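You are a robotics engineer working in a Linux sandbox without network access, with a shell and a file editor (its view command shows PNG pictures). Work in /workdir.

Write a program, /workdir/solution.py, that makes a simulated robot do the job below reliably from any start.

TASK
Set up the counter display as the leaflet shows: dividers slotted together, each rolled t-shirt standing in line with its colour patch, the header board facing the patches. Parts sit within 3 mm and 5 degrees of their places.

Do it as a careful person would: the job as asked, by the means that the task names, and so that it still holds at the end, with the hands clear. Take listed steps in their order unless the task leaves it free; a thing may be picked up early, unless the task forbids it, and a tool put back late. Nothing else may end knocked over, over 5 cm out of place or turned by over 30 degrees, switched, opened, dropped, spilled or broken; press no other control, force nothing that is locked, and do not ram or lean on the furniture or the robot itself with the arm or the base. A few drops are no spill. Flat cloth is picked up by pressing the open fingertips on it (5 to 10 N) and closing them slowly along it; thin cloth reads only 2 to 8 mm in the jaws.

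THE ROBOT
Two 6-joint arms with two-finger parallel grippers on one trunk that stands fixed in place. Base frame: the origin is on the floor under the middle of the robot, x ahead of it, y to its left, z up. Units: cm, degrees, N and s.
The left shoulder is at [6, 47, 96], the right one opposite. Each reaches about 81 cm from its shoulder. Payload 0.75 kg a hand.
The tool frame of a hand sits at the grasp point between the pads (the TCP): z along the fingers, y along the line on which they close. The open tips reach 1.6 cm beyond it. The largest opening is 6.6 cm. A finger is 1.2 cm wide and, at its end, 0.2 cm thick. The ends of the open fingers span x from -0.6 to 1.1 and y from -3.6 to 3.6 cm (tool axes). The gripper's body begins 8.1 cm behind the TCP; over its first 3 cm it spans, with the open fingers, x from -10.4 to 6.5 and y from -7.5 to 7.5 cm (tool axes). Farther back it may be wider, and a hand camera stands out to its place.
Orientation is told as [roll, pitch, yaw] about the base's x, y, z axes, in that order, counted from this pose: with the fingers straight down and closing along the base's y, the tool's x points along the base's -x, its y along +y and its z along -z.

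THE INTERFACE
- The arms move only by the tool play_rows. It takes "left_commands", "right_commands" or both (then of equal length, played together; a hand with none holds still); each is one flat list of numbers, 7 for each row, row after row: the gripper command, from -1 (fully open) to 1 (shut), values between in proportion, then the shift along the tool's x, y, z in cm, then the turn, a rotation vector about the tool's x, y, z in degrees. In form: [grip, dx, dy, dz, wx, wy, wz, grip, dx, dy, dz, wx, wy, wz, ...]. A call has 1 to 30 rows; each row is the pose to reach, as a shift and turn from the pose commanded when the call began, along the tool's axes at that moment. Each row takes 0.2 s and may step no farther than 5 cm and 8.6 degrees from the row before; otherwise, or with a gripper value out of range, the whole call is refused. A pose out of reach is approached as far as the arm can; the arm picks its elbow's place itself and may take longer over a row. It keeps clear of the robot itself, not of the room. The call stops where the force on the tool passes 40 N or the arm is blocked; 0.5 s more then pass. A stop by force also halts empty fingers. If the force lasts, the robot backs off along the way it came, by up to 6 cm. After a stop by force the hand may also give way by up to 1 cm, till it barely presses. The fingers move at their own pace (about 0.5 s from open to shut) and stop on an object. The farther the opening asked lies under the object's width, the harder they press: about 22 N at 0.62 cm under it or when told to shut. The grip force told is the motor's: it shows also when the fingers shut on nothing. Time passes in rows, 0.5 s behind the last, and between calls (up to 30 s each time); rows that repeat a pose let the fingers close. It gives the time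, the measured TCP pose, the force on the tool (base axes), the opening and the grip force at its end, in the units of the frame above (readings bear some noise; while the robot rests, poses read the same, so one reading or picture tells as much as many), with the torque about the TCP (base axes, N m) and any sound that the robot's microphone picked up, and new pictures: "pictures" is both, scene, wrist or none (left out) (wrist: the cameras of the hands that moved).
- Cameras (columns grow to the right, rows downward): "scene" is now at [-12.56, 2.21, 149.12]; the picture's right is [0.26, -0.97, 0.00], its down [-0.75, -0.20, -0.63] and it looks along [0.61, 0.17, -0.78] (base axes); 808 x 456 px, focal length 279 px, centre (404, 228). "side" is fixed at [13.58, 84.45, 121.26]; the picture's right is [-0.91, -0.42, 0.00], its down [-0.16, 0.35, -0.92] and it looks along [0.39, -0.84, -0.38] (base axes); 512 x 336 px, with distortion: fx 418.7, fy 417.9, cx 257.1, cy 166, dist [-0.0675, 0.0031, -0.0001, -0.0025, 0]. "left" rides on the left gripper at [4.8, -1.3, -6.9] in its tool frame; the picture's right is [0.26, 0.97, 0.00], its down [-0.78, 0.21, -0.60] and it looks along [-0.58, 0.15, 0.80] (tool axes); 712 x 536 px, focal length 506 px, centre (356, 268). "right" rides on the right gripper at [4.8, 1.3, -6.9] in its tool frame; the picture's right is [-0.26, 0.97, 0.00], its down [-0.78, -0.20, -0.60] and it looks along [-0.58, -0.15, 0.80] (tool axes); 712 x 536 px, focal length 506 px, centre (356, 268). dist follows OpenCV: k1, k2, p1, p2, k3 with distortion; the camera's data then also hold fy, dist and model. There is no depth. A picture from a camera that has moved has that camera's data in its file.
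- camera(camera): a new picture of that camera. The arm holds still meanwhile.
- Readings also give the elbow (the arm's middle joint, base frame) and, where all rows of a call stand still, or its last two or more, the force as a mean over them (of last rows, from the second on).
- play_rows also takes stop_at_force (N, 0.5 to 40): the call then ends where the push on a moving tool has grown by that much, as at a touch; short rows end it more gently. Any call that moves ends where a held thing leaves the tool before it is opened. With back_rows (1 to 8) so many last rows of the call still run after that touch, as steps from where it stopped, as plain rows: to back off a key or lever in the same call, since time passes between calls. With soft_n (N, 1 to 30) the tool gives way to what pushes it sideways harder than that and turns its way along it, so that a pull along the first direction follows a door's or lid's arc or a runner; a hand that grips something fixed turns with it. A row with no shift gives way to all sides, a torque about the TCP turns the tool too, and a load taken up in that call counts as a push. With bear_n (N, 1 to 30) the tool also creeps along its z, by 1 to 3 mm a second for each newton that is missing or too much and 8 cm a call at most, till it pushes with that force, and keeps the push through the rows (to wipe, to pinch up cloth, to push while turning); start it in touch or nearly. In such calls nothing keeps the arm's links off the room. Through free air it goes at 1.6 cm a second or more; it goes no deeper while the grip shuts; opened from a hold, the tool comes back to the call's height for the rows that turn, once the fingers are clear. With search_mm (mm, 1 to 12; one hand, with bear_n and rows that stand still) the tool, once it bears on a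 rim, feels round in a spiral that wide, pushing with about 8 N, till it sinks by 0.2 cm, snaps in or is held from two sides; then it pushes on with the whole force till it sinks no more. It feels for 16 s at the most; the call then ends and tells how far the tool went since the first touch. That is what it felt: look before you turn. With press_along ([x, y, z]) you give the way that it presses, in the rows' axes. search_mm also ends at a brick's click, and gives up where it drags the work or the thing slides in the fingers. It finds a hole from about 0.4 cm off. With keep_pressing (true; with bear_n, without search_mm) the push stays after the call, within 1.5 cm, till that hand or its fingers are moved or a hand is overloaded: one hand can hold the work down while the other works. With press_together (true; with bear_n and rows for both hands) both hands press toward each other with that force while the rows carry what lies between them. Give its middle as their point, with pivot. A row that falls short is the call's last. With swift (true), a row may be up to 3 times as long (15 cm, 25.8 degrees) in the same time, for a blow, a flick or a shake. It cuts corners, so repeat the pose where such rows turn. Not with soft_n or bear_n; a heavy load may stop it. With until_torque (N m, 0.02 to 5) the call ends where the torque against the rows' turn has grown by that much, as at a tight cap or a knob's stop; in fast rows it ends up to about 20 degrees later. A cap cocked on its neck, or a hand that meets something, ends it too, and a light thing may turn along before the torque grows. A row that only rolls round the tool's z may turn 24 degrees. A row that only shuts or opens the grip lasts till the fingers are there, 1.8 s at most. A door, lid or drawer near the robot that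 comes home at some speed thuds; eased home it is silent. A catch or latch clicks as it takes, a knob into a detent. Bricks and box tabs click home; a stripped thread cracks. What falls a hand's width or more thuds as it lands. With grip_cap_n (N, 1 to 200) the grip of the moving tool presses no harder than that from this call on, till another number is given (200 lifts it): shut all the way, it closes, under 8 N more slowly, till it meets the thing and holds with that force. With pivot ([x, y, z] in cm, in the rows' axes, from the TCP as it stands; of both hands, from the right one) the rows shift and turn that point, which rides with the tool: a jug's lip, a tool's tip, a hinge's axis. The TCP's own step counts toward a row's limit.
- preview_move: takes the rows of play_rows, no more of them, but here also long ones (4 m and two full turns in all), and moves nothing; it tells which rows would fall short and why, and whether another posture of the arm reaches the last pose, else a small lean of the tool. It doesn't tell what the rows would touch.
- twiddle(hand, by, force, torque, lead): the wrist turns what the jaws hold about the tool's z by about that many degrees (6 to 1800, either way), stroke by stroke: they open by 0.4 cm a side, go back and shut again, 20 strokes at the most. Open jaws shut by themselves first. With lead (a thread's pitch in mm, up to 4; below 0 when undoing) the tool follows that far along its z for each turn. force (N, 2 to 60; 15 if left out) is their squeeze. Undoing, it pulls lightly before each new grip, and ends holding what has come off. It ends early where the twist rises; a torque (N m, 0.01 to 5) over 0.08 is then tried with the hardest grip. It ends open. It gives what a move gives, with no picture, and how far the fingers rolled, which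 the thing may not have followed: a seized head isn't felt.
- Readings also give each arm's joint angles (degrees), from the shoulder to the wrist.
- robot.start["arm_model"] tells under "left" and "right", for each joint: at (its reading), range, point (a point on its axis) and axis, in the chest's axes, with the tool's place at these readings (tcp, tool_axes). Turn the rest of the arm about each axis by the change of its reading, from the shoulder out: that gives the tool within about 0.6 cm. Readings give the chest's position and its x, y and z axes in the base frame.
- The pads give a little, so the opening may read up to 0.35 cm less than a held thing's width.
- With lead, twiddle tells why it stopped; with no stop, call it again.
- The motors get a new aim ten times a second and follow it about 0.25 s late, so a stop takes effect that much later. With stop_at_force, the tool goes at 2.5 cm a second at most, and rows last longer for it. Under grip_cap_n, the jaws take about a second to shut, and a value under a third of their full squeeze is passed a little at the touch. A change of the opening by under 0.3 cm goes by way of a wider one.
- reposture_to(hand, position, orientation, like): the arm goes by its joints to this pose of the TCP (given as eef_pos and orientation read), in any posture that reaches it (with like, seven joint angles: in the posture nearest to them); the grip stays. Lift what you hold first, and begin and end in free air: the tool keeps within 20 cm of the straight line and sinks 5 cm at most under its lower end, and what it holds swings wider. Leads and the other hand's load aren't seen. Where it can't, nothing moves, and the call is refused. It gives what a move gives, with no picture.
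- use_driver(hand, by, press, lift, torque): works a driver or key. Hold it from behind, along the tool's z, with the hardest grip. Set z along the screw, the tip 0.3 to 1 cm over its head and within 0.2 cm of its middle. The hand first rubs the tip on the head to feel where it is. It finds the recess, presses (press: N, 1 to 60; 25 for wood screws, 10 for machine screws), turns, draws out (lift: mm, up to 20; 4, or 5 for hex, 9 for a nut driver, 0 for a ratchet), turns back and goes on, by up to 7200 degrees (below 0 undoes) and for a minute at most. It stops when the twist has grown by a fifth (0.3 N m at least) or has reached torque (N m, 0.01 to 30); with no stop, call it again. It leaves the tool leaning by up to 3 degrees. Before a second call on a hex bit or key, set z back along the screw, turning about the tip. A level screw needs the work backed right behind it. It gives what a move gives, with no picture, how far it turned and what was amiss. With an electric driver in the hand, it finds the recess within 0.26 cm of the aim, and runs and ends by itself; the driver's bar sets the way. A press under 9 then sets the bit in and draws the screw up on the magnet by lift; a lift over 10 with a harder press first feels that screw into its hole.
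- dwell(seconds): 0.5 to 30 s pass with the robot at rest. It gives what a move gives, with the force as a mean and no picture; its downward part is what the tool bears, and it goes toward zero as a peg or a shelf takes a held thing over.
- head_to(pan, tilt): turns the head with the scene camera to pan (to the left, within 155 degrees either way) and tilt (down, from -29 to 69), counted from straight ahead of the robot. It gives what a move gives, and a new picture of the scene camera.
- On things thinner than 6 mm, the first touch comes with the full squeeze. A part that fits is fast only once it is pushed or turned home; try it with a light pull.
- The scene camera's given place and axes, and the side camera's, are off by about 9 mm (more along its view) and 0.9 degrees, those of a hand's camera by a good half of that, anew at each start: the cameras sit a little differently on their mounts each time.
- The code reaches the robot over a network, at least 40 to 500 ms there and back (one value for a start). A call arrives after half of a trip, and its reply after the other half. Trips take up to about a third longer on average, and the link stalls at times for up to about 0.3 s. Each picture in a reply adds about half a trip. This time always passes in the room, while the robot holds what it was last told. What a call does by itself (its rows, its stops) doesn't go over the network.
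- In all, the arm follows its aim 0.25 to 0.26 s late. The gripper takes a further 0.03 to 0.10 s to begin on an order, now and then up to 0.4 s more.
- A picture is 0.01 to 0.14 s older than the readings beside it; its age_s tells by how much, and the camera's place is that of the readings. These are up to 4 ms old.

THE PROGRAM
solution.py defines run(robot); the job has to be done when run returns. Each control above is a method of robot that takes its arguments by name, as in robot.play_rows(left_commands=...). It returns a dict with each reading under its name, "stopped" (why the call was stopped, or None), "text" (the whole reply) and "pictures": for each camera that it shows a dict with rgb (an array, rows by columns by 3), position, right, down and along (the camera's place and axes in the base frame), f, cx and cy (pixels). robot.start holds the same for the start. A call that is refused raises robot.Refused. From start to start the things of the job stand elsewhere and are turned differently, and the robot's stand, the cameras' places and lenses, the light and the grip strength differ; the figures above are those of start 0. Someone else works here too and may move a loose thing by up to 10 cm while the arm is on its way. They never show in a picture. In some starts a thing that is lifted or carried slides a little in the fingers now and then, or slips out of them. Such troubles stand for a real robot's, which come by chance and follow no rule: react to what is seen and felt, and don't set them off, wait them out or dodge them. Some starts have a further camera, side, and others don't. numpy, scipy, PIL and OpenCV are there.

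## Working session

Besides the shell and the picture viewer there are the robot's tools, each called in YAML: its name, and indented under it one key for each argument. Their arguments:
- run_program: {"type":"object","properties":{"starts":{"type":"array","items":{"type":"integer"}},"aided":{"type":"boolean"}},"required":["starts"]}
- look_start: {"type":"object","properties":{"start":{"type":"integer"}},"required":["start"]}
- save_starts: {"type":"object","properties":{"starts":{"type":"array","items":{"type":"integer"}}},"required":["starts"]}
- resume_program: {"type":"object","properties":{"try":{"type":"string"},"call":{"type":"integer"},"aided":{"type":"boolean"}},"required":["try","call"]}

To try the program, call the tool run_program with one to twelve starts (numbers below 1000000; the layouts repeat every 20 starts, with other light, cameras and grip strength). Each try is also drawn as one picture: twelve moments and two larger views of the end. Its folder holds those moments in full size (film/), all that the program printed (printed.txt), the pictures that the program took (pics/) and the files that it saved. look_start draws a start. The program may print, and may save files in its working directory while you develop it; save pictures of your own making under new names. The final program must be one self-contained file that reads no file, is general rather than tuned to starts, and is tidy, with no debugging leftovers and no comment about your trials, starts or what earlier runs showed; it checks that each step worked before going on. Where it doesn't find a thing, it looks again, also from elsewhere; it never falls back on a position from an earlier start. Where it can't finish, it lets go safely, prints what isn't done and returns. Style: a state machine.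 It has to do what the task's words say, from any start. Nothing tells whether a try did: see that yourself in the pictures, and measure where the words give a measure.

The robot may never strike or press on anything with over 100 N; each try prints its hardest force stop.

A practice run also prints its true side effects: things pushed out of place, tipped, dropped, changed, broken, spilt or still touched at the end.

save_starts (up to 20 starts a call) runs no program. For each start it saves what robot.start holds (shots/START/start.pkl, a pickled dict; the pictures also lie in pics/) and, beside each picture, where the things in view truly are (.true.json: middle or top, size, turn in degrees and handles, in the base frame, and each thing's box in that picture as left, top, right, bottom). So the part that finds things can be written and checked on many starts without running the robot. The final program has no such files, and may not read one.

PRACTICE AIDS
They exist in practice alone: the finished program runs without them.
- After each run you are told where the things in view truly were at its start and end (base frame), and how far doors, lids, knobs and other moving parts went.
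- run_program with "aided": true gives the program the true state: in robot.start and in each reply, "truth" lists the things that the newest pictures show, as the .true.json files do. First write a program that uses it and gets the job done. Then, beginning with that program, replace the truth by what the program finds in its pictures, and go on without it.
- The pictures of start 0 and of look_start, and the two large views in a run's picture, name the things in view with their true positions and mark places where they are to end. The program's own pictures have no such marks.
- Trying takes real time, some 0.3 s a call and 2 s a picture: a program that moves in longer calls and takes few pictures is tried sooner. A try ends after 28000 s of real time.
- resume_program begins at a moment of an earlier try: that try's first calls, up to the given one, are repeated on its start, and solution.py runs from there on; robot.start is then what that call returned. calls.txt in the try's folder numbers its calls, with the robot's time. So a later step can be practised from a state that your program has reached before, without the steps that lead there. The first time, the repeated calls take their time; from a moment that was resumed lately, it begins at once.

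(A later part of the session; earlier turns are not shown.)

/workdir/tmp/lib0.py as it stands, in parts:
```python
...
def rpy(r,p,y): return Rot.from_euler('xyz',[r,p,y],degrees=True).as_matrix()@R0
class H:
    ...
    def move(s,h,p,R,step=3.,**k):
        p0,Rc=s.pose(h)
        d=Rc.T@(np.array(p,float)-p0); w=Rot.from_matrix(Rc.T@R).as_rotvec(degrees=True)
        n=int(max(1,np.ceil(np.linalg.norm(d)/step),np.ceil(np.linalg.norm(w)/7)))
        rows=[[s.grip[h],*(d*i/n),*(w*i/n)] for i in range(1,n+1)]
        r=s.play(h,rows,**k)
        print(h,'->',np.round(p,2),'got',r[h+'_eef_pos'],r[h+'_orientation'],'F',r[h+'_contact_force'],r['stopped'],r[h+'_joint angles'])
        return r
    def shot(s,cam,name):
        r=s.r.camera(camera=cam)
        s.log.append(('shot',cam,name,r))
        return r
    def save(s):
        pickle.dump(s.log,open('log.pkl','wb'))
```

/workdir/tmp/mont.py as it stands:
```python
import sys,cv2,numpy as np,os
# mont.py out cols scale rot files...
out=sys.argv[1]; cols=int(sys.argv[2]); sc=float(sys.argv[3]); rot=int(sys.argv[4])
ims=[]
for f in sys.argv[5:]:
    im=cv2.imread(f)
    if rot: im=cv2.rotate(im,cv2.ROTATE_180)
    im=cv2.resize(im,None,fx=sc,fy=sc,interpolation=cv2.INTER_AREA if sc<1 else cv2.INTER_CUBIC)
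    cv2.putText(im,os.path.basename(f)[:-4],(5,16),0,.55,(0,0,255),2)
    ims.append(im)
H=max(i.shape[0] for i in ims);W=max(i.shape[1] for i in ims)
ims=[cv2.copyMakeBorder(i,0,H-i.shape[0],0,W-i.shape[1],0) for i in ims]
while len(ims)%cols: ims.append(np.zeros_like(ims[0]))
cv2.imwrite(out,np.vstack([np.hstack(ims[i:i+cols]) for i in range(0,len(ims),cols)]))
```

View /workdir/tmp/m.png

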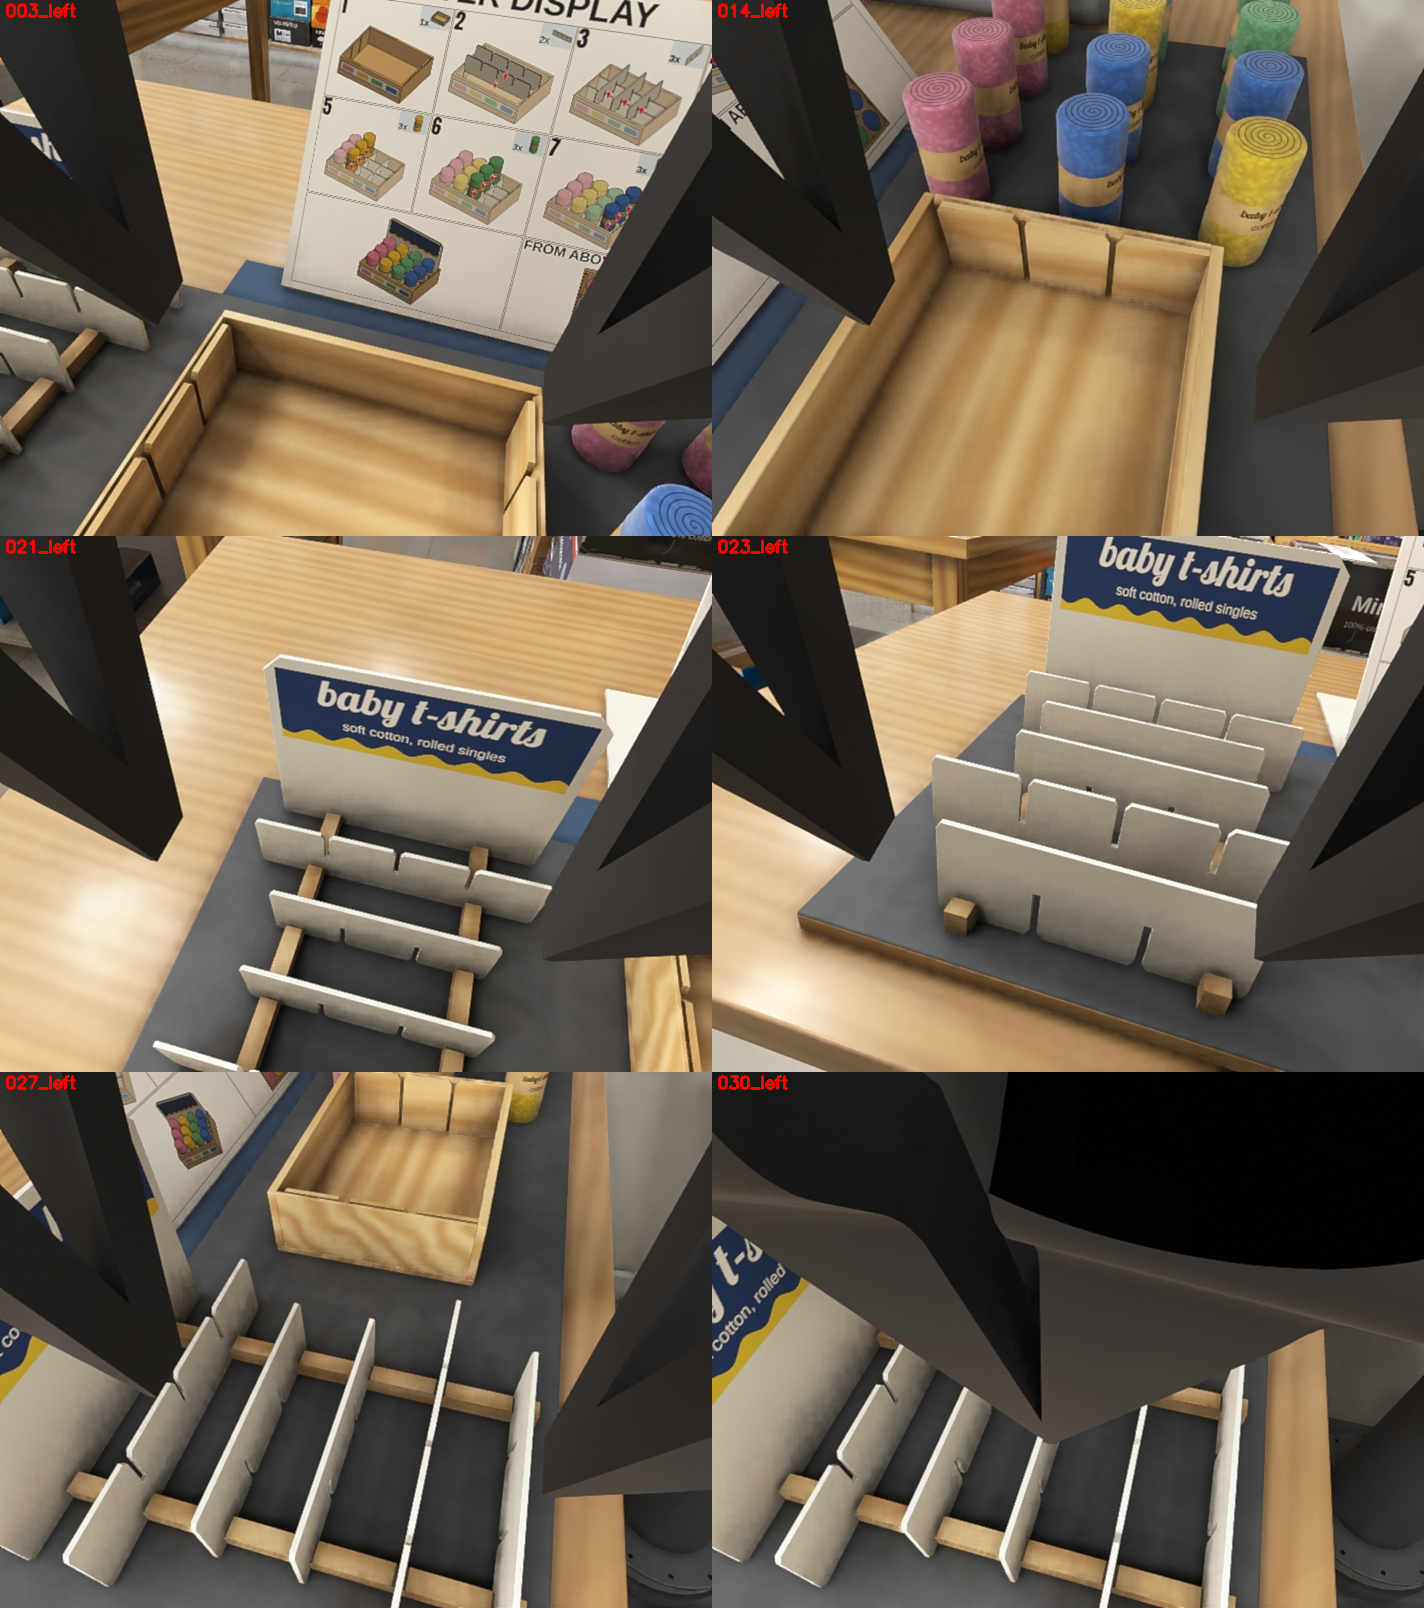

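```bash
cd /workdir; cat >> tmp/lib0.py <<'E'
SH={'left':np.array([6,47,96.]),'right':np.array([6,-47,96.])}
def reach(h,p,R): return np.linalg.norm(np.array(p)-20*R[:,2]-SH[h])
def go(h,hand,p,R,name=None,n=1,cams=None):
    if reach(hand,p,R)>59.8:
        print('UNREACH',hand,p,reach(hand,p,R)); return
    for i in range(n): h.move(hand,p,R)
    if name:
        for c in (cams or [hand]): h.shot(c,name)
E
cat tmp/lib0.py > solution.py; cat >> solution.py <<'E'
def run(robot):
    h=H(robot)
    go(h,'right',[35,-30,108],rpy(0,0,0))
    L='left';Rr='right'
    go(h,L,[50,3,98],rpy(0,-40,-25),'leaf')
    go(h,L,[55,3,92],rpy(0,-45,-25),'leaf')
    go(h,L,[40,8,98],rpy(0,0,-20),'t')
    go(h,L,[36,6,92],rpy(0,-10,0),'t')
    go(h,L,[38,14,92],rpy(0,-5,-45),'t')
    go(h,L,[48,16,92],rpy(0,0,-90),'t')
    go(h,L,[50,6,88],rpy(0,-10,-80),'t')
    go(h,L,[50,0,86],rpy(0,-30,-70),'t')
    go(h,L,[52,16,92],rpy(0,0,-110),'t')
    go(h,L,[45,10,100],rpy(0,0,0))
    go(h,L,[45,10,98],rpy(0,10,90),'t')
    go(h,L,[50,3,96],rpy(0,30,130),'t')
    go(h,L,[50,5,88],rpy(0,25,110),'t')
    go(h,L,[45,15,102],rpy(0,0,90))
    go(h,L,[45,25,100],rpy(0,0,90),'r')
    go(h,L,[45,25,100],rpy(0,0,45),'r')
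    go(h,L,[40,33,100],rpy(0,0,0),'r')
    go(h,L,[40,33,100],rpy(0,15,0),'r')
    go(h,L,[32,33,88],rpy(0,-15,0),'r')
    go(h,L,[33,33,81],rpy(0,-35,0),'r')
    go(h,L,[33,33,95],rpy(0,-15,0))
    go(h,L,[42,40,98],rpy(0,0,-45),'r')
    go(h,L,[48,48,98],rpy(0,0,-90),'r')
    go(h,L,[48,48,98],rpy(0,-20,-90),'r')
    go(h,L,[48,40,98],rpy(0,20,-90),'r')
    go(h,L,[35,25,102],rpy(0,-50,-90))
    go(h,Rr,[35,-15,102],rpy(0,0,0))
    go(h,Rr,[35,-2,100],rpy(0,0,0),'f',cams=[L,Rr])
    h.grip[Rr]=1; go(h,Rr,[35,-2,100],rpy(0,0,0),'f',n=2,cams=[L,Rr])
    go(h,Rr,[35,-2,100],rpy(0,0,90),'f',cams=[L,Rr])
    h.grip[Rr]=-0.35; go(h,Rr,[35,-2,100],rpy(0,0,90),'f',n=2,cams=[L,Rr])
    h.grip[Rr]=-1; go(h,Rr,[35,-2,100],rpy(0,0,90),'f',n=2,cams=[L,Rr])
    go(h,Rr,[35,-2,100],rpy(0,0,45),'f',cams=[L,Rr])
    go(h,L,[30,35,105],rpy(0,0,-45))
    go(h,Rr,[38,-6,94],rpy(0,-5,30),'t')
    go(h,Rr,[48,-8,94],rpy(0,-5,80),'t')
    go(h,Rr,[50,3,90],rpy(0,-40,65),'t')
    go(h,Rr,[42,-15,100],rpy(0,0,45),'s')
    go(h,Rr,[42,-25,100],rpy(0,0,0),'s')
    go(h,Rr,[35,-25,104],rpy(0,10,0),'s')
    go(h,Rr,[50,-35,98],rpy(0,0,60),'s')
    go(h,Rr,[55,-25,92],rpy(0,-10,20),'s')
    go(h,Rr,[30,-35,105],rpy(0,0,45))
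    r=robot.head_to(pan=0,tilt=50); h.log.append(('shot','scene','s',r))
    h.save()
E
```

```text
(no output)
```

run_program:
  starts: [2]
  aided: true

```text
start 2: the program ran to its end; ended at 127 s after 90 calls; force stops 0; side effects: none; picture: runs/004_start2/film.png
truly, at the start (base frame, cm): long divider middle [43.7, 33.0, 78.0], turned -90.0 degrees; long divider middle [59.3, 33.0, 78.0], turned -90.0 degrees; short divider middle [38.5, 33.0, 78.0], turned -90.0 degrees; short divider middle [48.9, 33.0, 78.0], turned -90.0 degrees; short divider middle [54.1, 33.0, 78.0], turned -90.0 degrees; header board middle [64.5, 33.0, 83.4], turned -90.0 degrees; rolled pink t-shirt middle [61.5, -29.1, 79.7], turned -115.0 degrees; rolled pink t-shirt middle [61.5, -13.5, 79.7], turned -90.0 degrees; rolled pink t-shirt middle [61.5, -21.3, 79.7], turned -65.0 degrees; rolled yellow t-shirt middle [61.5, -36.9, 79.7], turned -40.0 degrees; rolled yellow t-shirt middle [41.5, -13.5, 79.7], turned -140.0 degrees; rolled yellow t-shirt middle [51.5, -29.1, 79.7], turned -115.0 degrees; rolled green t-shirt middle [41.5, -36.9, 79.7], turned -90.0 degrees; rolled green t-shirt middle [41.5, -29.1, 79.7], turned -65.0 degrees; rolled green t-shirt middle [51.5, -36.9, 79.7], turned -40.0 degrees; rolled blue t-shirt middle [41.5, -21.3, 79.7], turned -140.0 degrees
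truly, at the end (base frame, cm): long divider middle [43.7, 33.0, 78.0], turned -90.0 degrees; long divider middle [59.3, 33.0, 78.0], turned -90.0 degrees; short divider middle [38.5, 33.0, 78.0], turned -90.0 degrees; short divider middle [48.9, 33.0, 78.0], turned -90.0 degrees; short divider middle [54.1, 33.0, 78.0], turned -90.0 degrees; header board middle [64.5, 33.0, 83.4], turned -90.0 degrees; rolled pink t-shirt middle [61.5, -29.1, 79.7], turned -115.0 degrees; rolled pink t-shirt middle [61.5, -13.5, 79.7], turned -90.0 degrees; rolled pink t-shirt middle [61.5, -21.3, 79.7], turned -65.0 degrees; rolled yellow t-shirt middle [61.5, -36.9, 79.7], turned -40.0 degrees; rolled yellow t-shirt middle [41.5, -13.5, 79.7], turned -140.0 degrees; rolled yellow t-shirt middle [51.5, -29.1, 79.7], turned -115.0 degrees; rolled green t-shirt middle [41.5, -36.9, 79.7], turned -90.0 degrees; rolled green t-shirt middle [41.5, -29.1, 79.7], turned -65.0 degrees; rolled green t-shirt middle [51.5, -36.9, 79.7], turned -40.0 degrees; rolled blue t-shirt middle [41.5, -21.3, 79.7], turned -140.0 degrees
2, -1.78, 100.04] [-0.3, -0.1, 0.2] F [-2.9, -4.6, -1.1] None [57.4, 41.4, 0.0, 38.1, -0.2, 100.7, 57.1]
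right -> [ 35  -2 100] got [35.12, -1.65, 99.52] [-0.2, -0.2, -0.1] F [3.0, 3.8, 1.1] None [57.4, 41.5, 0.0, 39.1, -0.2, 99.6, 57.4]
right -> [ 35  -2 100] got [34.94, -1.92, 99.36] [-0.7, 0.2, -0.1] F [3.6, 5.4, 1.7] None [57.4, 40.9, 0.0, 40.4, -0.2, 99.4, 57.4]
right -> [ 35  -2 100] got [34.93, -2.11, 100.2] [0.2, 0.1, 89.7] F [-0.5, -1.8, -0.9] None [57.1, 40.2, 0.0, 40.1, 0.1, 99.9, -32.6]
right -> [ 35  -2 100] got [35.13, -1.95, 100.37] [-0.2, -0.6, 90.4] F [1.7, 2.8, 1.9] None [57.1, 40.1, 0.0, 39.8, 0.1, 99.5, -33.4]
right -> [ 35  -2 100] got [35.18, -2.07, 99.81] [-0.2, -0.1, 90.2] F [2.5, 4.0, 0.5] None [57.1, 40.1, 0.0, 40.9, -0.1, 98.8, -33.2]
right -> [ 35  -2 100] got [35.08, -2.22, 99.84] [0.1, 0.3, 89.7] F [1.4, 2.3, 0.0] None [57.1, 40.1, 0.0, 40.9, -0.1, 99.3, -32.7]
right -> [ 35  -2 100] got [35.06, -2.2, 100.37] [0.0, 0.1, 89.6] F [-1.7, -3.1, -1.9] None [57.1, 40.1, 0.0, 39.9, -0.1, 100.1, -32.6]
right -> [ 35  -2 100] got [35.0, -1.9, 100.29] [0.3, -0.5, 45.4] F [-1.1, -2.1, -0.2] None [57.2, 40.1, 0.0, 40.0, 0.2, 99.4, 11.8]
left -> [ 30  35 105] got [29.74, 35.11, 105.1] [-0.2, -0.4, -44.9] F [-2.3, 1.2, -1.5] None [26.3, -17.9, 0.0, 110.3, 0.3, 87.2, -18.7]
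right -> [38 -6 94] got [37.72, -5.7, 93.22] [0.1, -4.0, 30.4] F [2.9, 4.1, 0.7] None [53.0, 32.6, 0.0, 66.8, -1.5, 76.9, 22.9]
right -> [48 -8 94] got [47.78, -8.15, 95.02] [-0.4, -5.6, 79.1] F [-4.4, -4.1, -1.8] None [41.9, 45.1, 0.0, 41.1, 3.0, 89.1, -37.2]
right -> [50  3 90] got [50.43, 2.72, 90.51] [-0.4, -40.1, 65.8] F [1.4, -0.1, 1.3] None [44.3, 44.9, 0.0, 59.1, 21.0, 39.8, -33.3]
right -> [ 42 -15 100] got [41.8, -14.5, 98.66] [0.5, 0.2, 45.6] F [2.7, 2.7, 1.0] None [42.0, 25.9, 0.0, 67.4, 0.5, 86.9, -3.6]
right -> [ 42 -25 100] got [41.8, -25.05, 100.3] [0.0, 0.2, -0.2] F [2.4, 0.8, 0.3] None [31.4, 12.4, 0.0, 84.7, 0.1, 83.0, 31.6]
right -> [ 35 -25 104] got [35.4, -25.17, 103.97] [0.4, 9.4, -0.4] F [3.2, 1.6, 0.8] None [33.5, 6.4, 0.0, 86.4, 5.6, 94.9, 34.0]
right -> [ 50 -35  98] got [49.21, -34.84, 98.29] [0.6, 0.4, 59.7] F [-3.9, -0.1, -0.3] None [15.6, 19.0, 0.0, 78.9, 0.1, 82.7, -44.1]
right -> [ 55 -25  92] got [55.22, -25.26, 92.12] [0.1, -10.2, 20.4] F [-2.6, -1.1, -0.4] None [24.0, 32.1, 0.0, 70.4, -0.5, 67.4, 3.7]
right -> [ 30 -35 105] got [30.2, -34.88, 104.77] [-0.4, -0.6, 44.2] F [2.5, 0.8, 1.2] None [26.8, -17.1, 0.0, 110.3, -0.2, 86.2, -17.5]
```

```bash
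cd /workdir; python3 - <<'E'
import pickle,cv2,os
L=pickle.load(open('runs/004_start2/log.pkl','rb'))
os.makedirs('tmp/e2',exist_ok=True)
i=0
for e in L:
    if e[0]=='shot':
        r=e[3]; cam=e[1]
        cv2.imwrite(f'tmp/e2/{i:02d}_{cam}_{e[2]}.png',r['pictures'][cam]['rgb'][:,:,::-1])
        if i==0: print(r.keys(), r['text'])
        i+=1
E
ls tmp/e2; grep UNREACH runs/004_start2/printed.txt; python3 tmp/mont.py tmp/m.png 2 1 1 tmp/e2/0[0-5]*
```

```text
dict_keys(['stopped', 'text', 'taken', 'truth', 'pictures']) taken
00_left_leaf.png
01_left_leaf.png
02_left_t.png
03_left_t.png
04_left_t.png
05_left_t.png
06_left_t.png
07_left_t.png
08_left_t.png
09_left_t.png
10_left_t.png
11_left_t.png
12_left_r.png
13_left_r.png
14_left_r.png
15_left_r.png
16_left_r.png
17_left_r.png
18_left_r.png
19_left_r.png
20_left_r.png
21_left_r.png
22_left_f.png
23_right_f.png
24_left_f.png
25_right_f.png
26_left_f.png
27_right_f.png
28_left_f.png
29_right_f.png
30_left_f.png
31_right_f.png
32_left_f.png
33_right_f.png
34_right_t.png
35_right_t.png
36_right_t.png
37_right_s.png
38_right_s.png
39_right_s.png
40_right_s.png
41_right_s.png
42_scene_s.png
```

View /workdir/tmp/m.png

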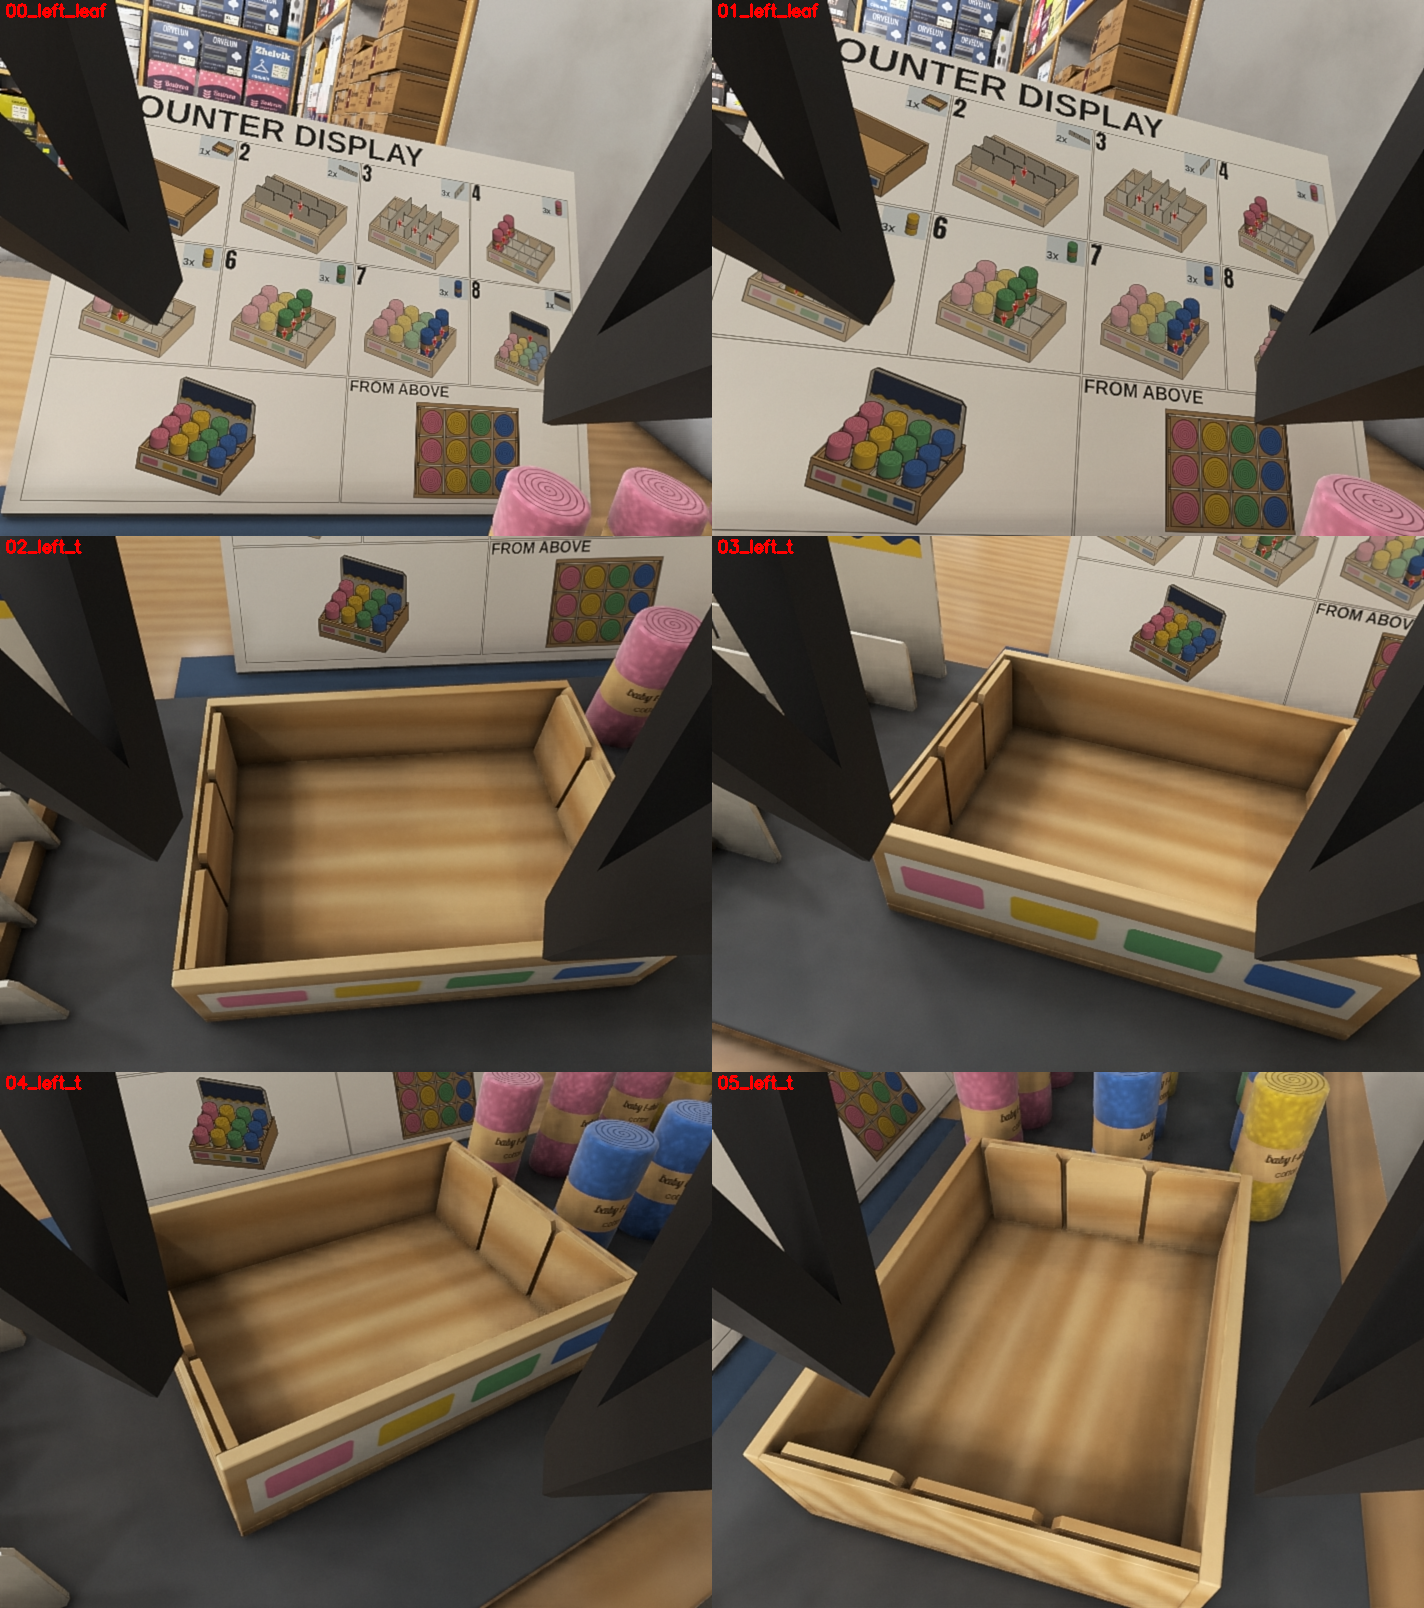

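```bash
cd /workdir; python3 tmp/mont.py tmp/m.png 2 1 1 tmp/e2/0[6-9]* tmp/e2/1[01]*;  python3 tmp/mont.py tmp/m2.png 3 0.7 1 tmp/e2/2[2-9]* tmp/e2/3[0-3]*
```

```text
(no output)
```

View /workdir/tmp/m.png

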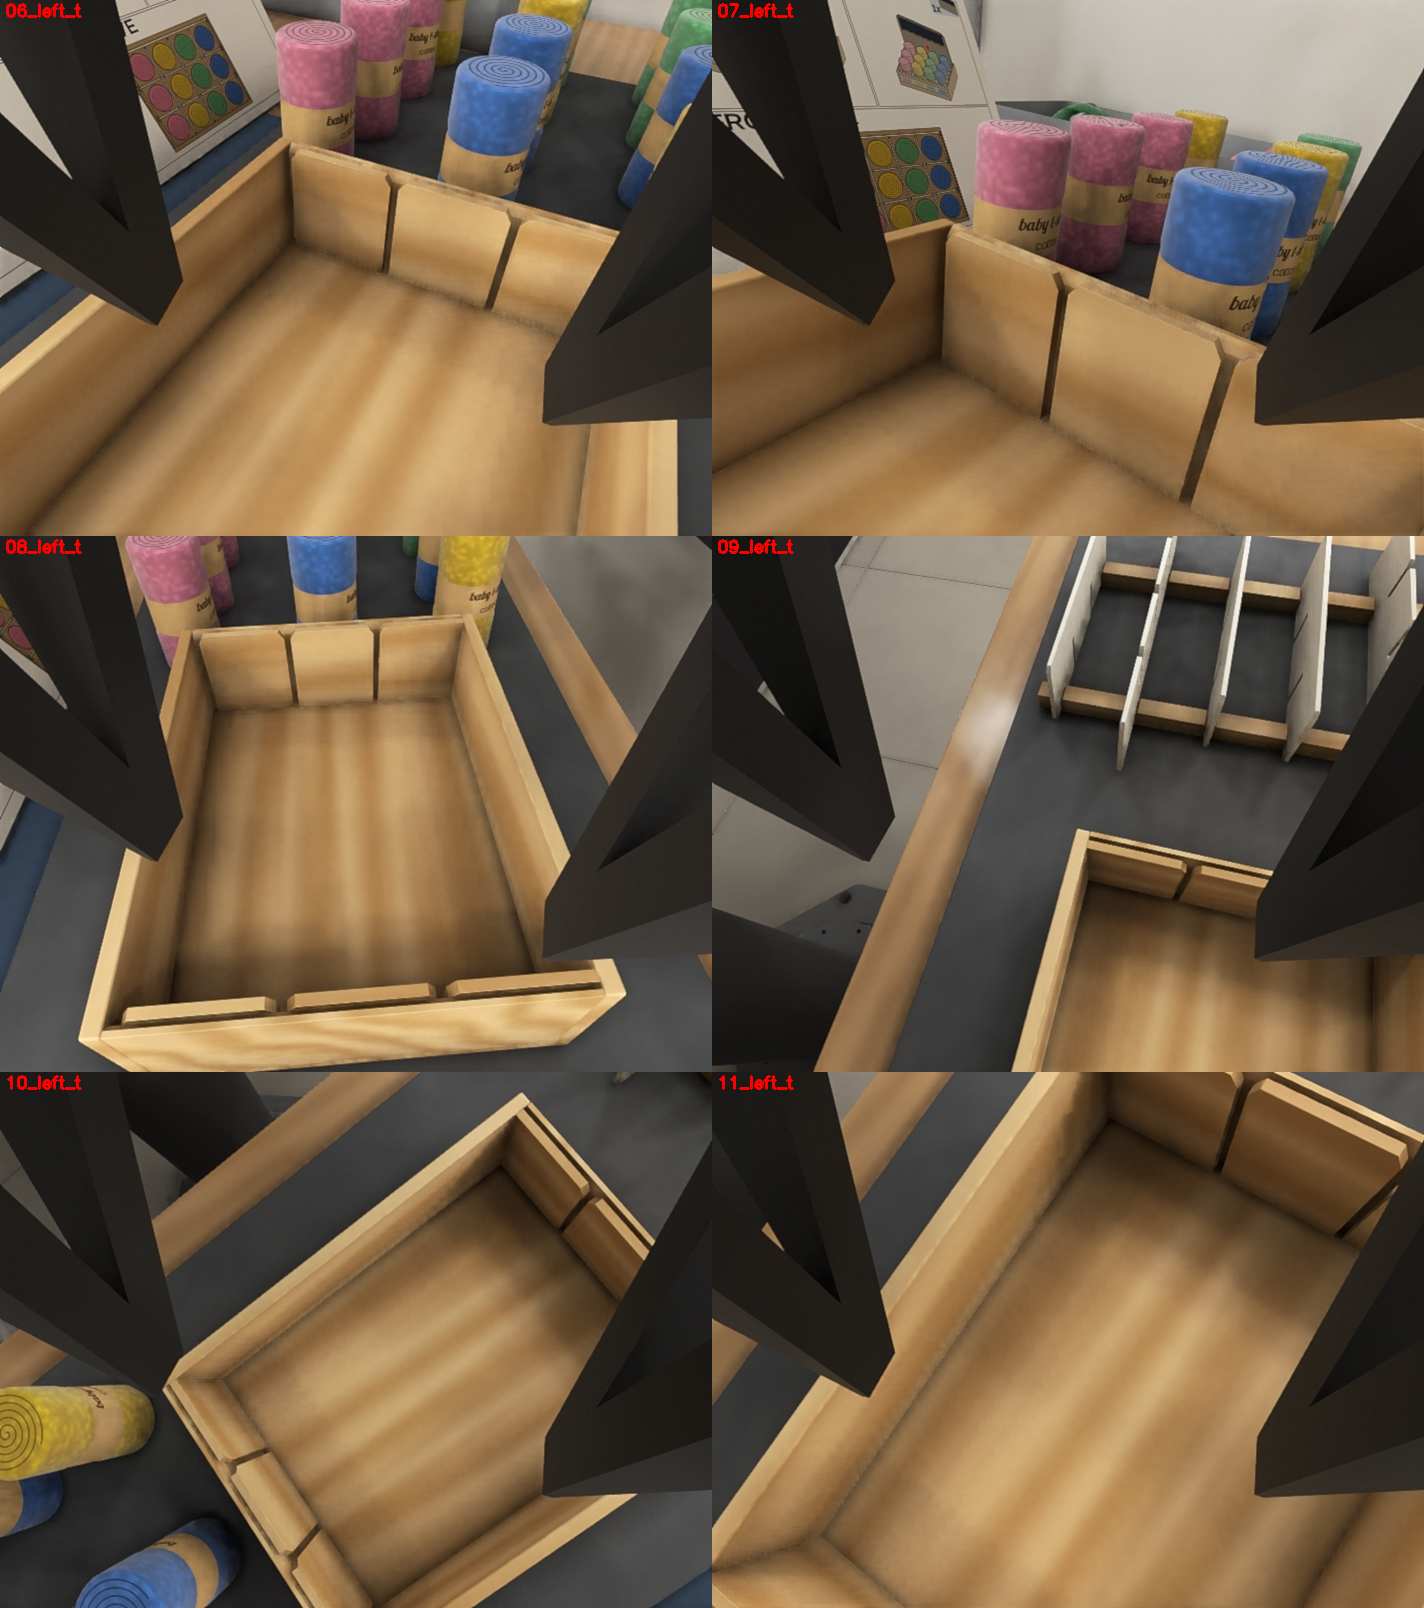

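View /workdir/tmp/m2.png

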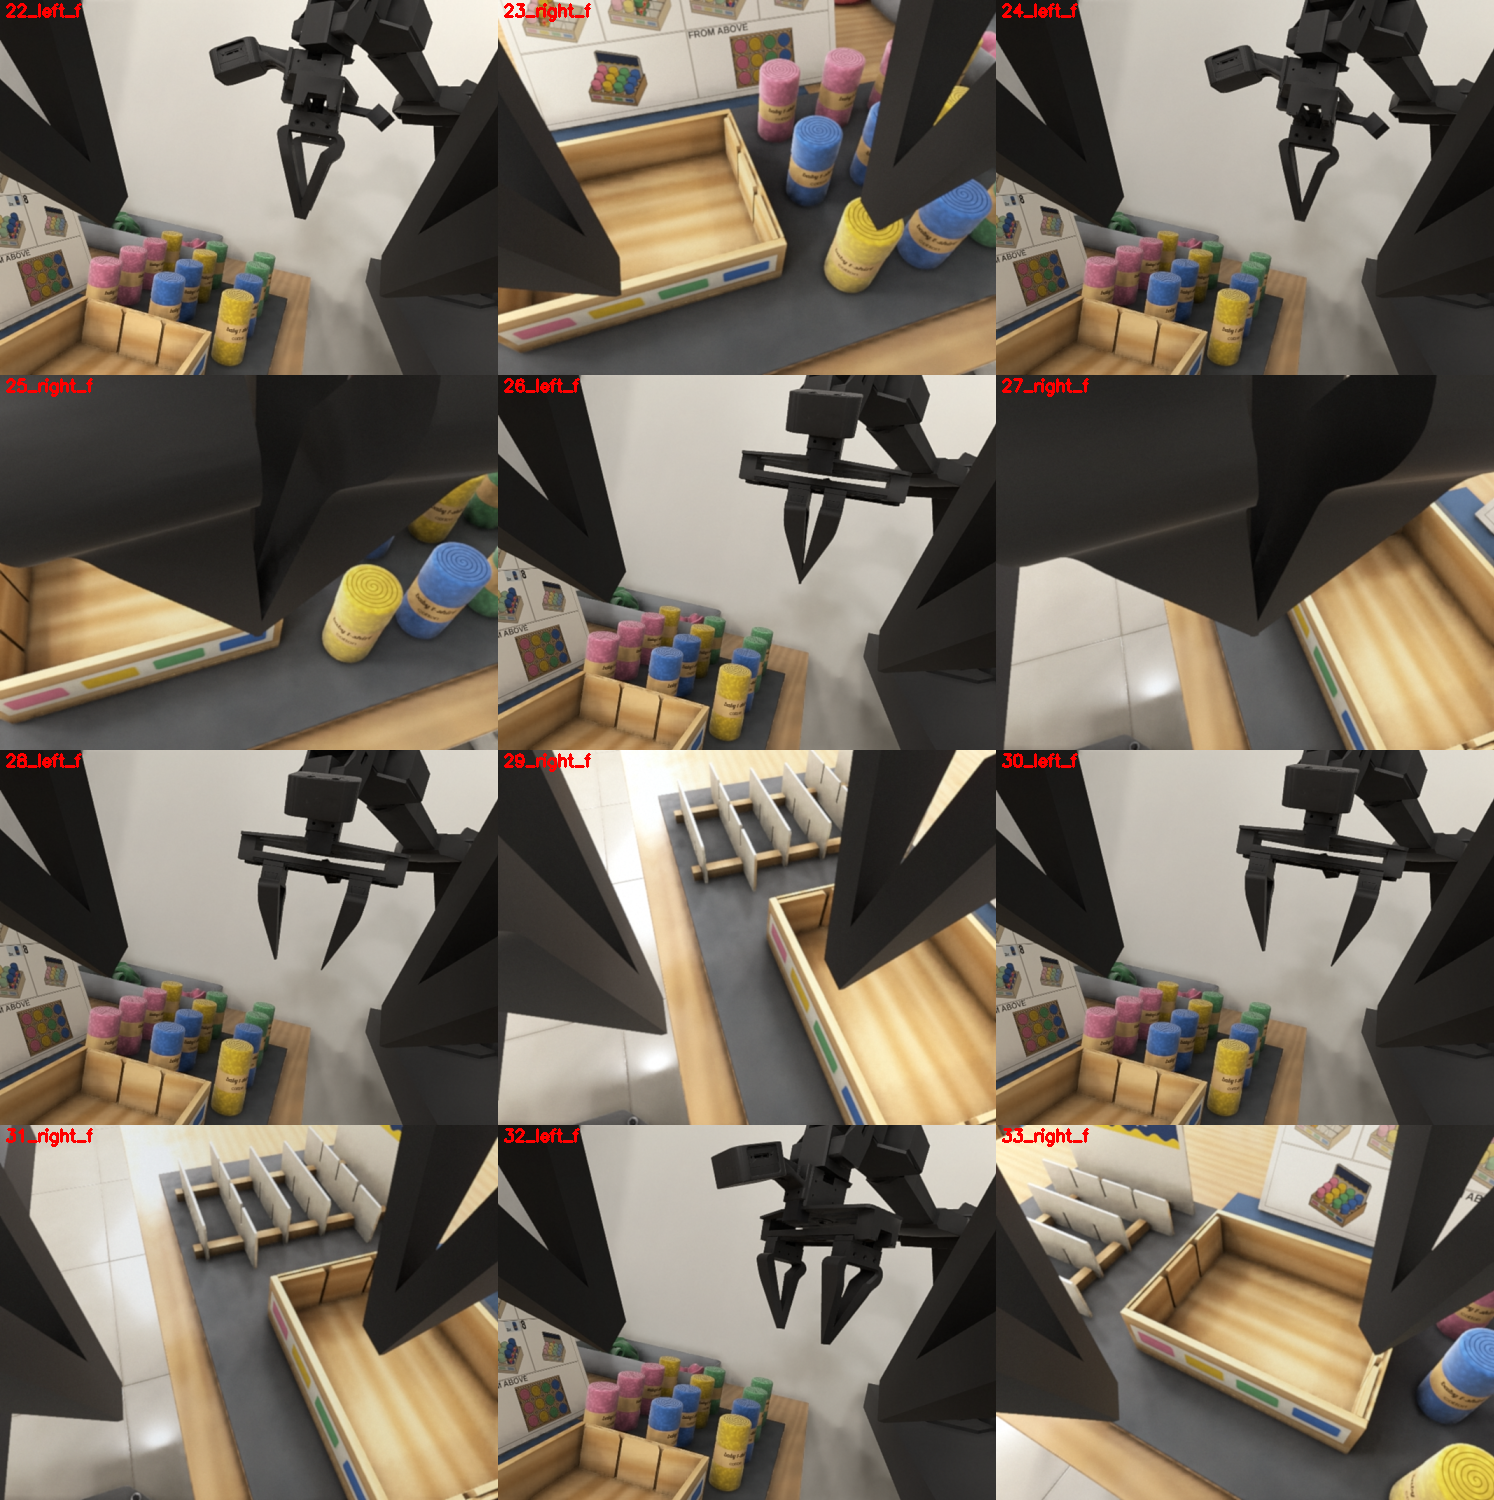

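```bash
cd /workdir; cat > tmp/crop.py <<'E'
import sys,cv2,numpy as np
def crop(f,x0,y0,x1,y1,s,rot=True,grid=10):
    im=cv2.imread(f) if isinstance(f,str) else f
    if rot: im=cv2.rotate(im,cv2.ROTATE_180)
    c=cv2.resize(im[y0:y1,x0:x1],None,fx=s,fy=s,interpolation=cv2.INTER_CUBIC)
    if grid:
        for x in range(-(-x0//grid)*grid,x1,grid):
            X=int((x-x0+.5)*s); cv2.line(c,(X,0),(X,5),(0,0,255),1)
            if x%(2*grid)==0: cv2.putText(c,str(x),(X-10,16),0,.35,(0,0,255),1)
        for y in range(-(-y0//grid)*grid,y1,grid):
            Y=int((y-y0+.5)*s); cv2.line(c,(0,Y),(5,Y),(0,0,255),1)
            if y%(2*grid)==0: cv2.putText(c,str(y),(6,Y+4),0,.35,(0,0,255),1)
    return c
def stack(cs,cols):
    H=max(i.shape[0] for i in cs);W=max(i.shape[1] for i in cs)
    cs=[cv2.copyMakeBorder(i,0,H-i.shape[0],0,W-i.shape[1],0) for i in cs]
    while len(cs)%cols: cs.append(np.zeros_like(cs[0]))
    return np.vstack([np.hstack(cs[i:i+cols]) for i in range(0,len(cs),cols)])
E
python3 - <<'E'
import sys; sys.path.insert(0,'tmp')
from crop import *
cs=[crop('tmp/e2/07_left_t.png',220,210,400,320,4),crop('tmp/e2/08_left_t.png',70,430,310,536,3),crop('tmp/e2/11_left_t.png',500,0,712,130,3.4),crop('tmp/e2/08_left_t.png',410,410,650,520,3),
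crop('tmp/e2/17_left_r.png',150,200,390,350,3),crop('tmp/e2/17_left_r.png',300,330,540,480,3)]
cv2.imwrite('tmp/m.png',stack(cs,2))
E
python3 tmp/mont.py tmp/m2.png 3 0.7 1 tmp/e2/1[2-9]* tmp/e2/2[01]* tmp/e2/3[4-9]* tmp/e2/4[01]*
```

```text
(no output)
```

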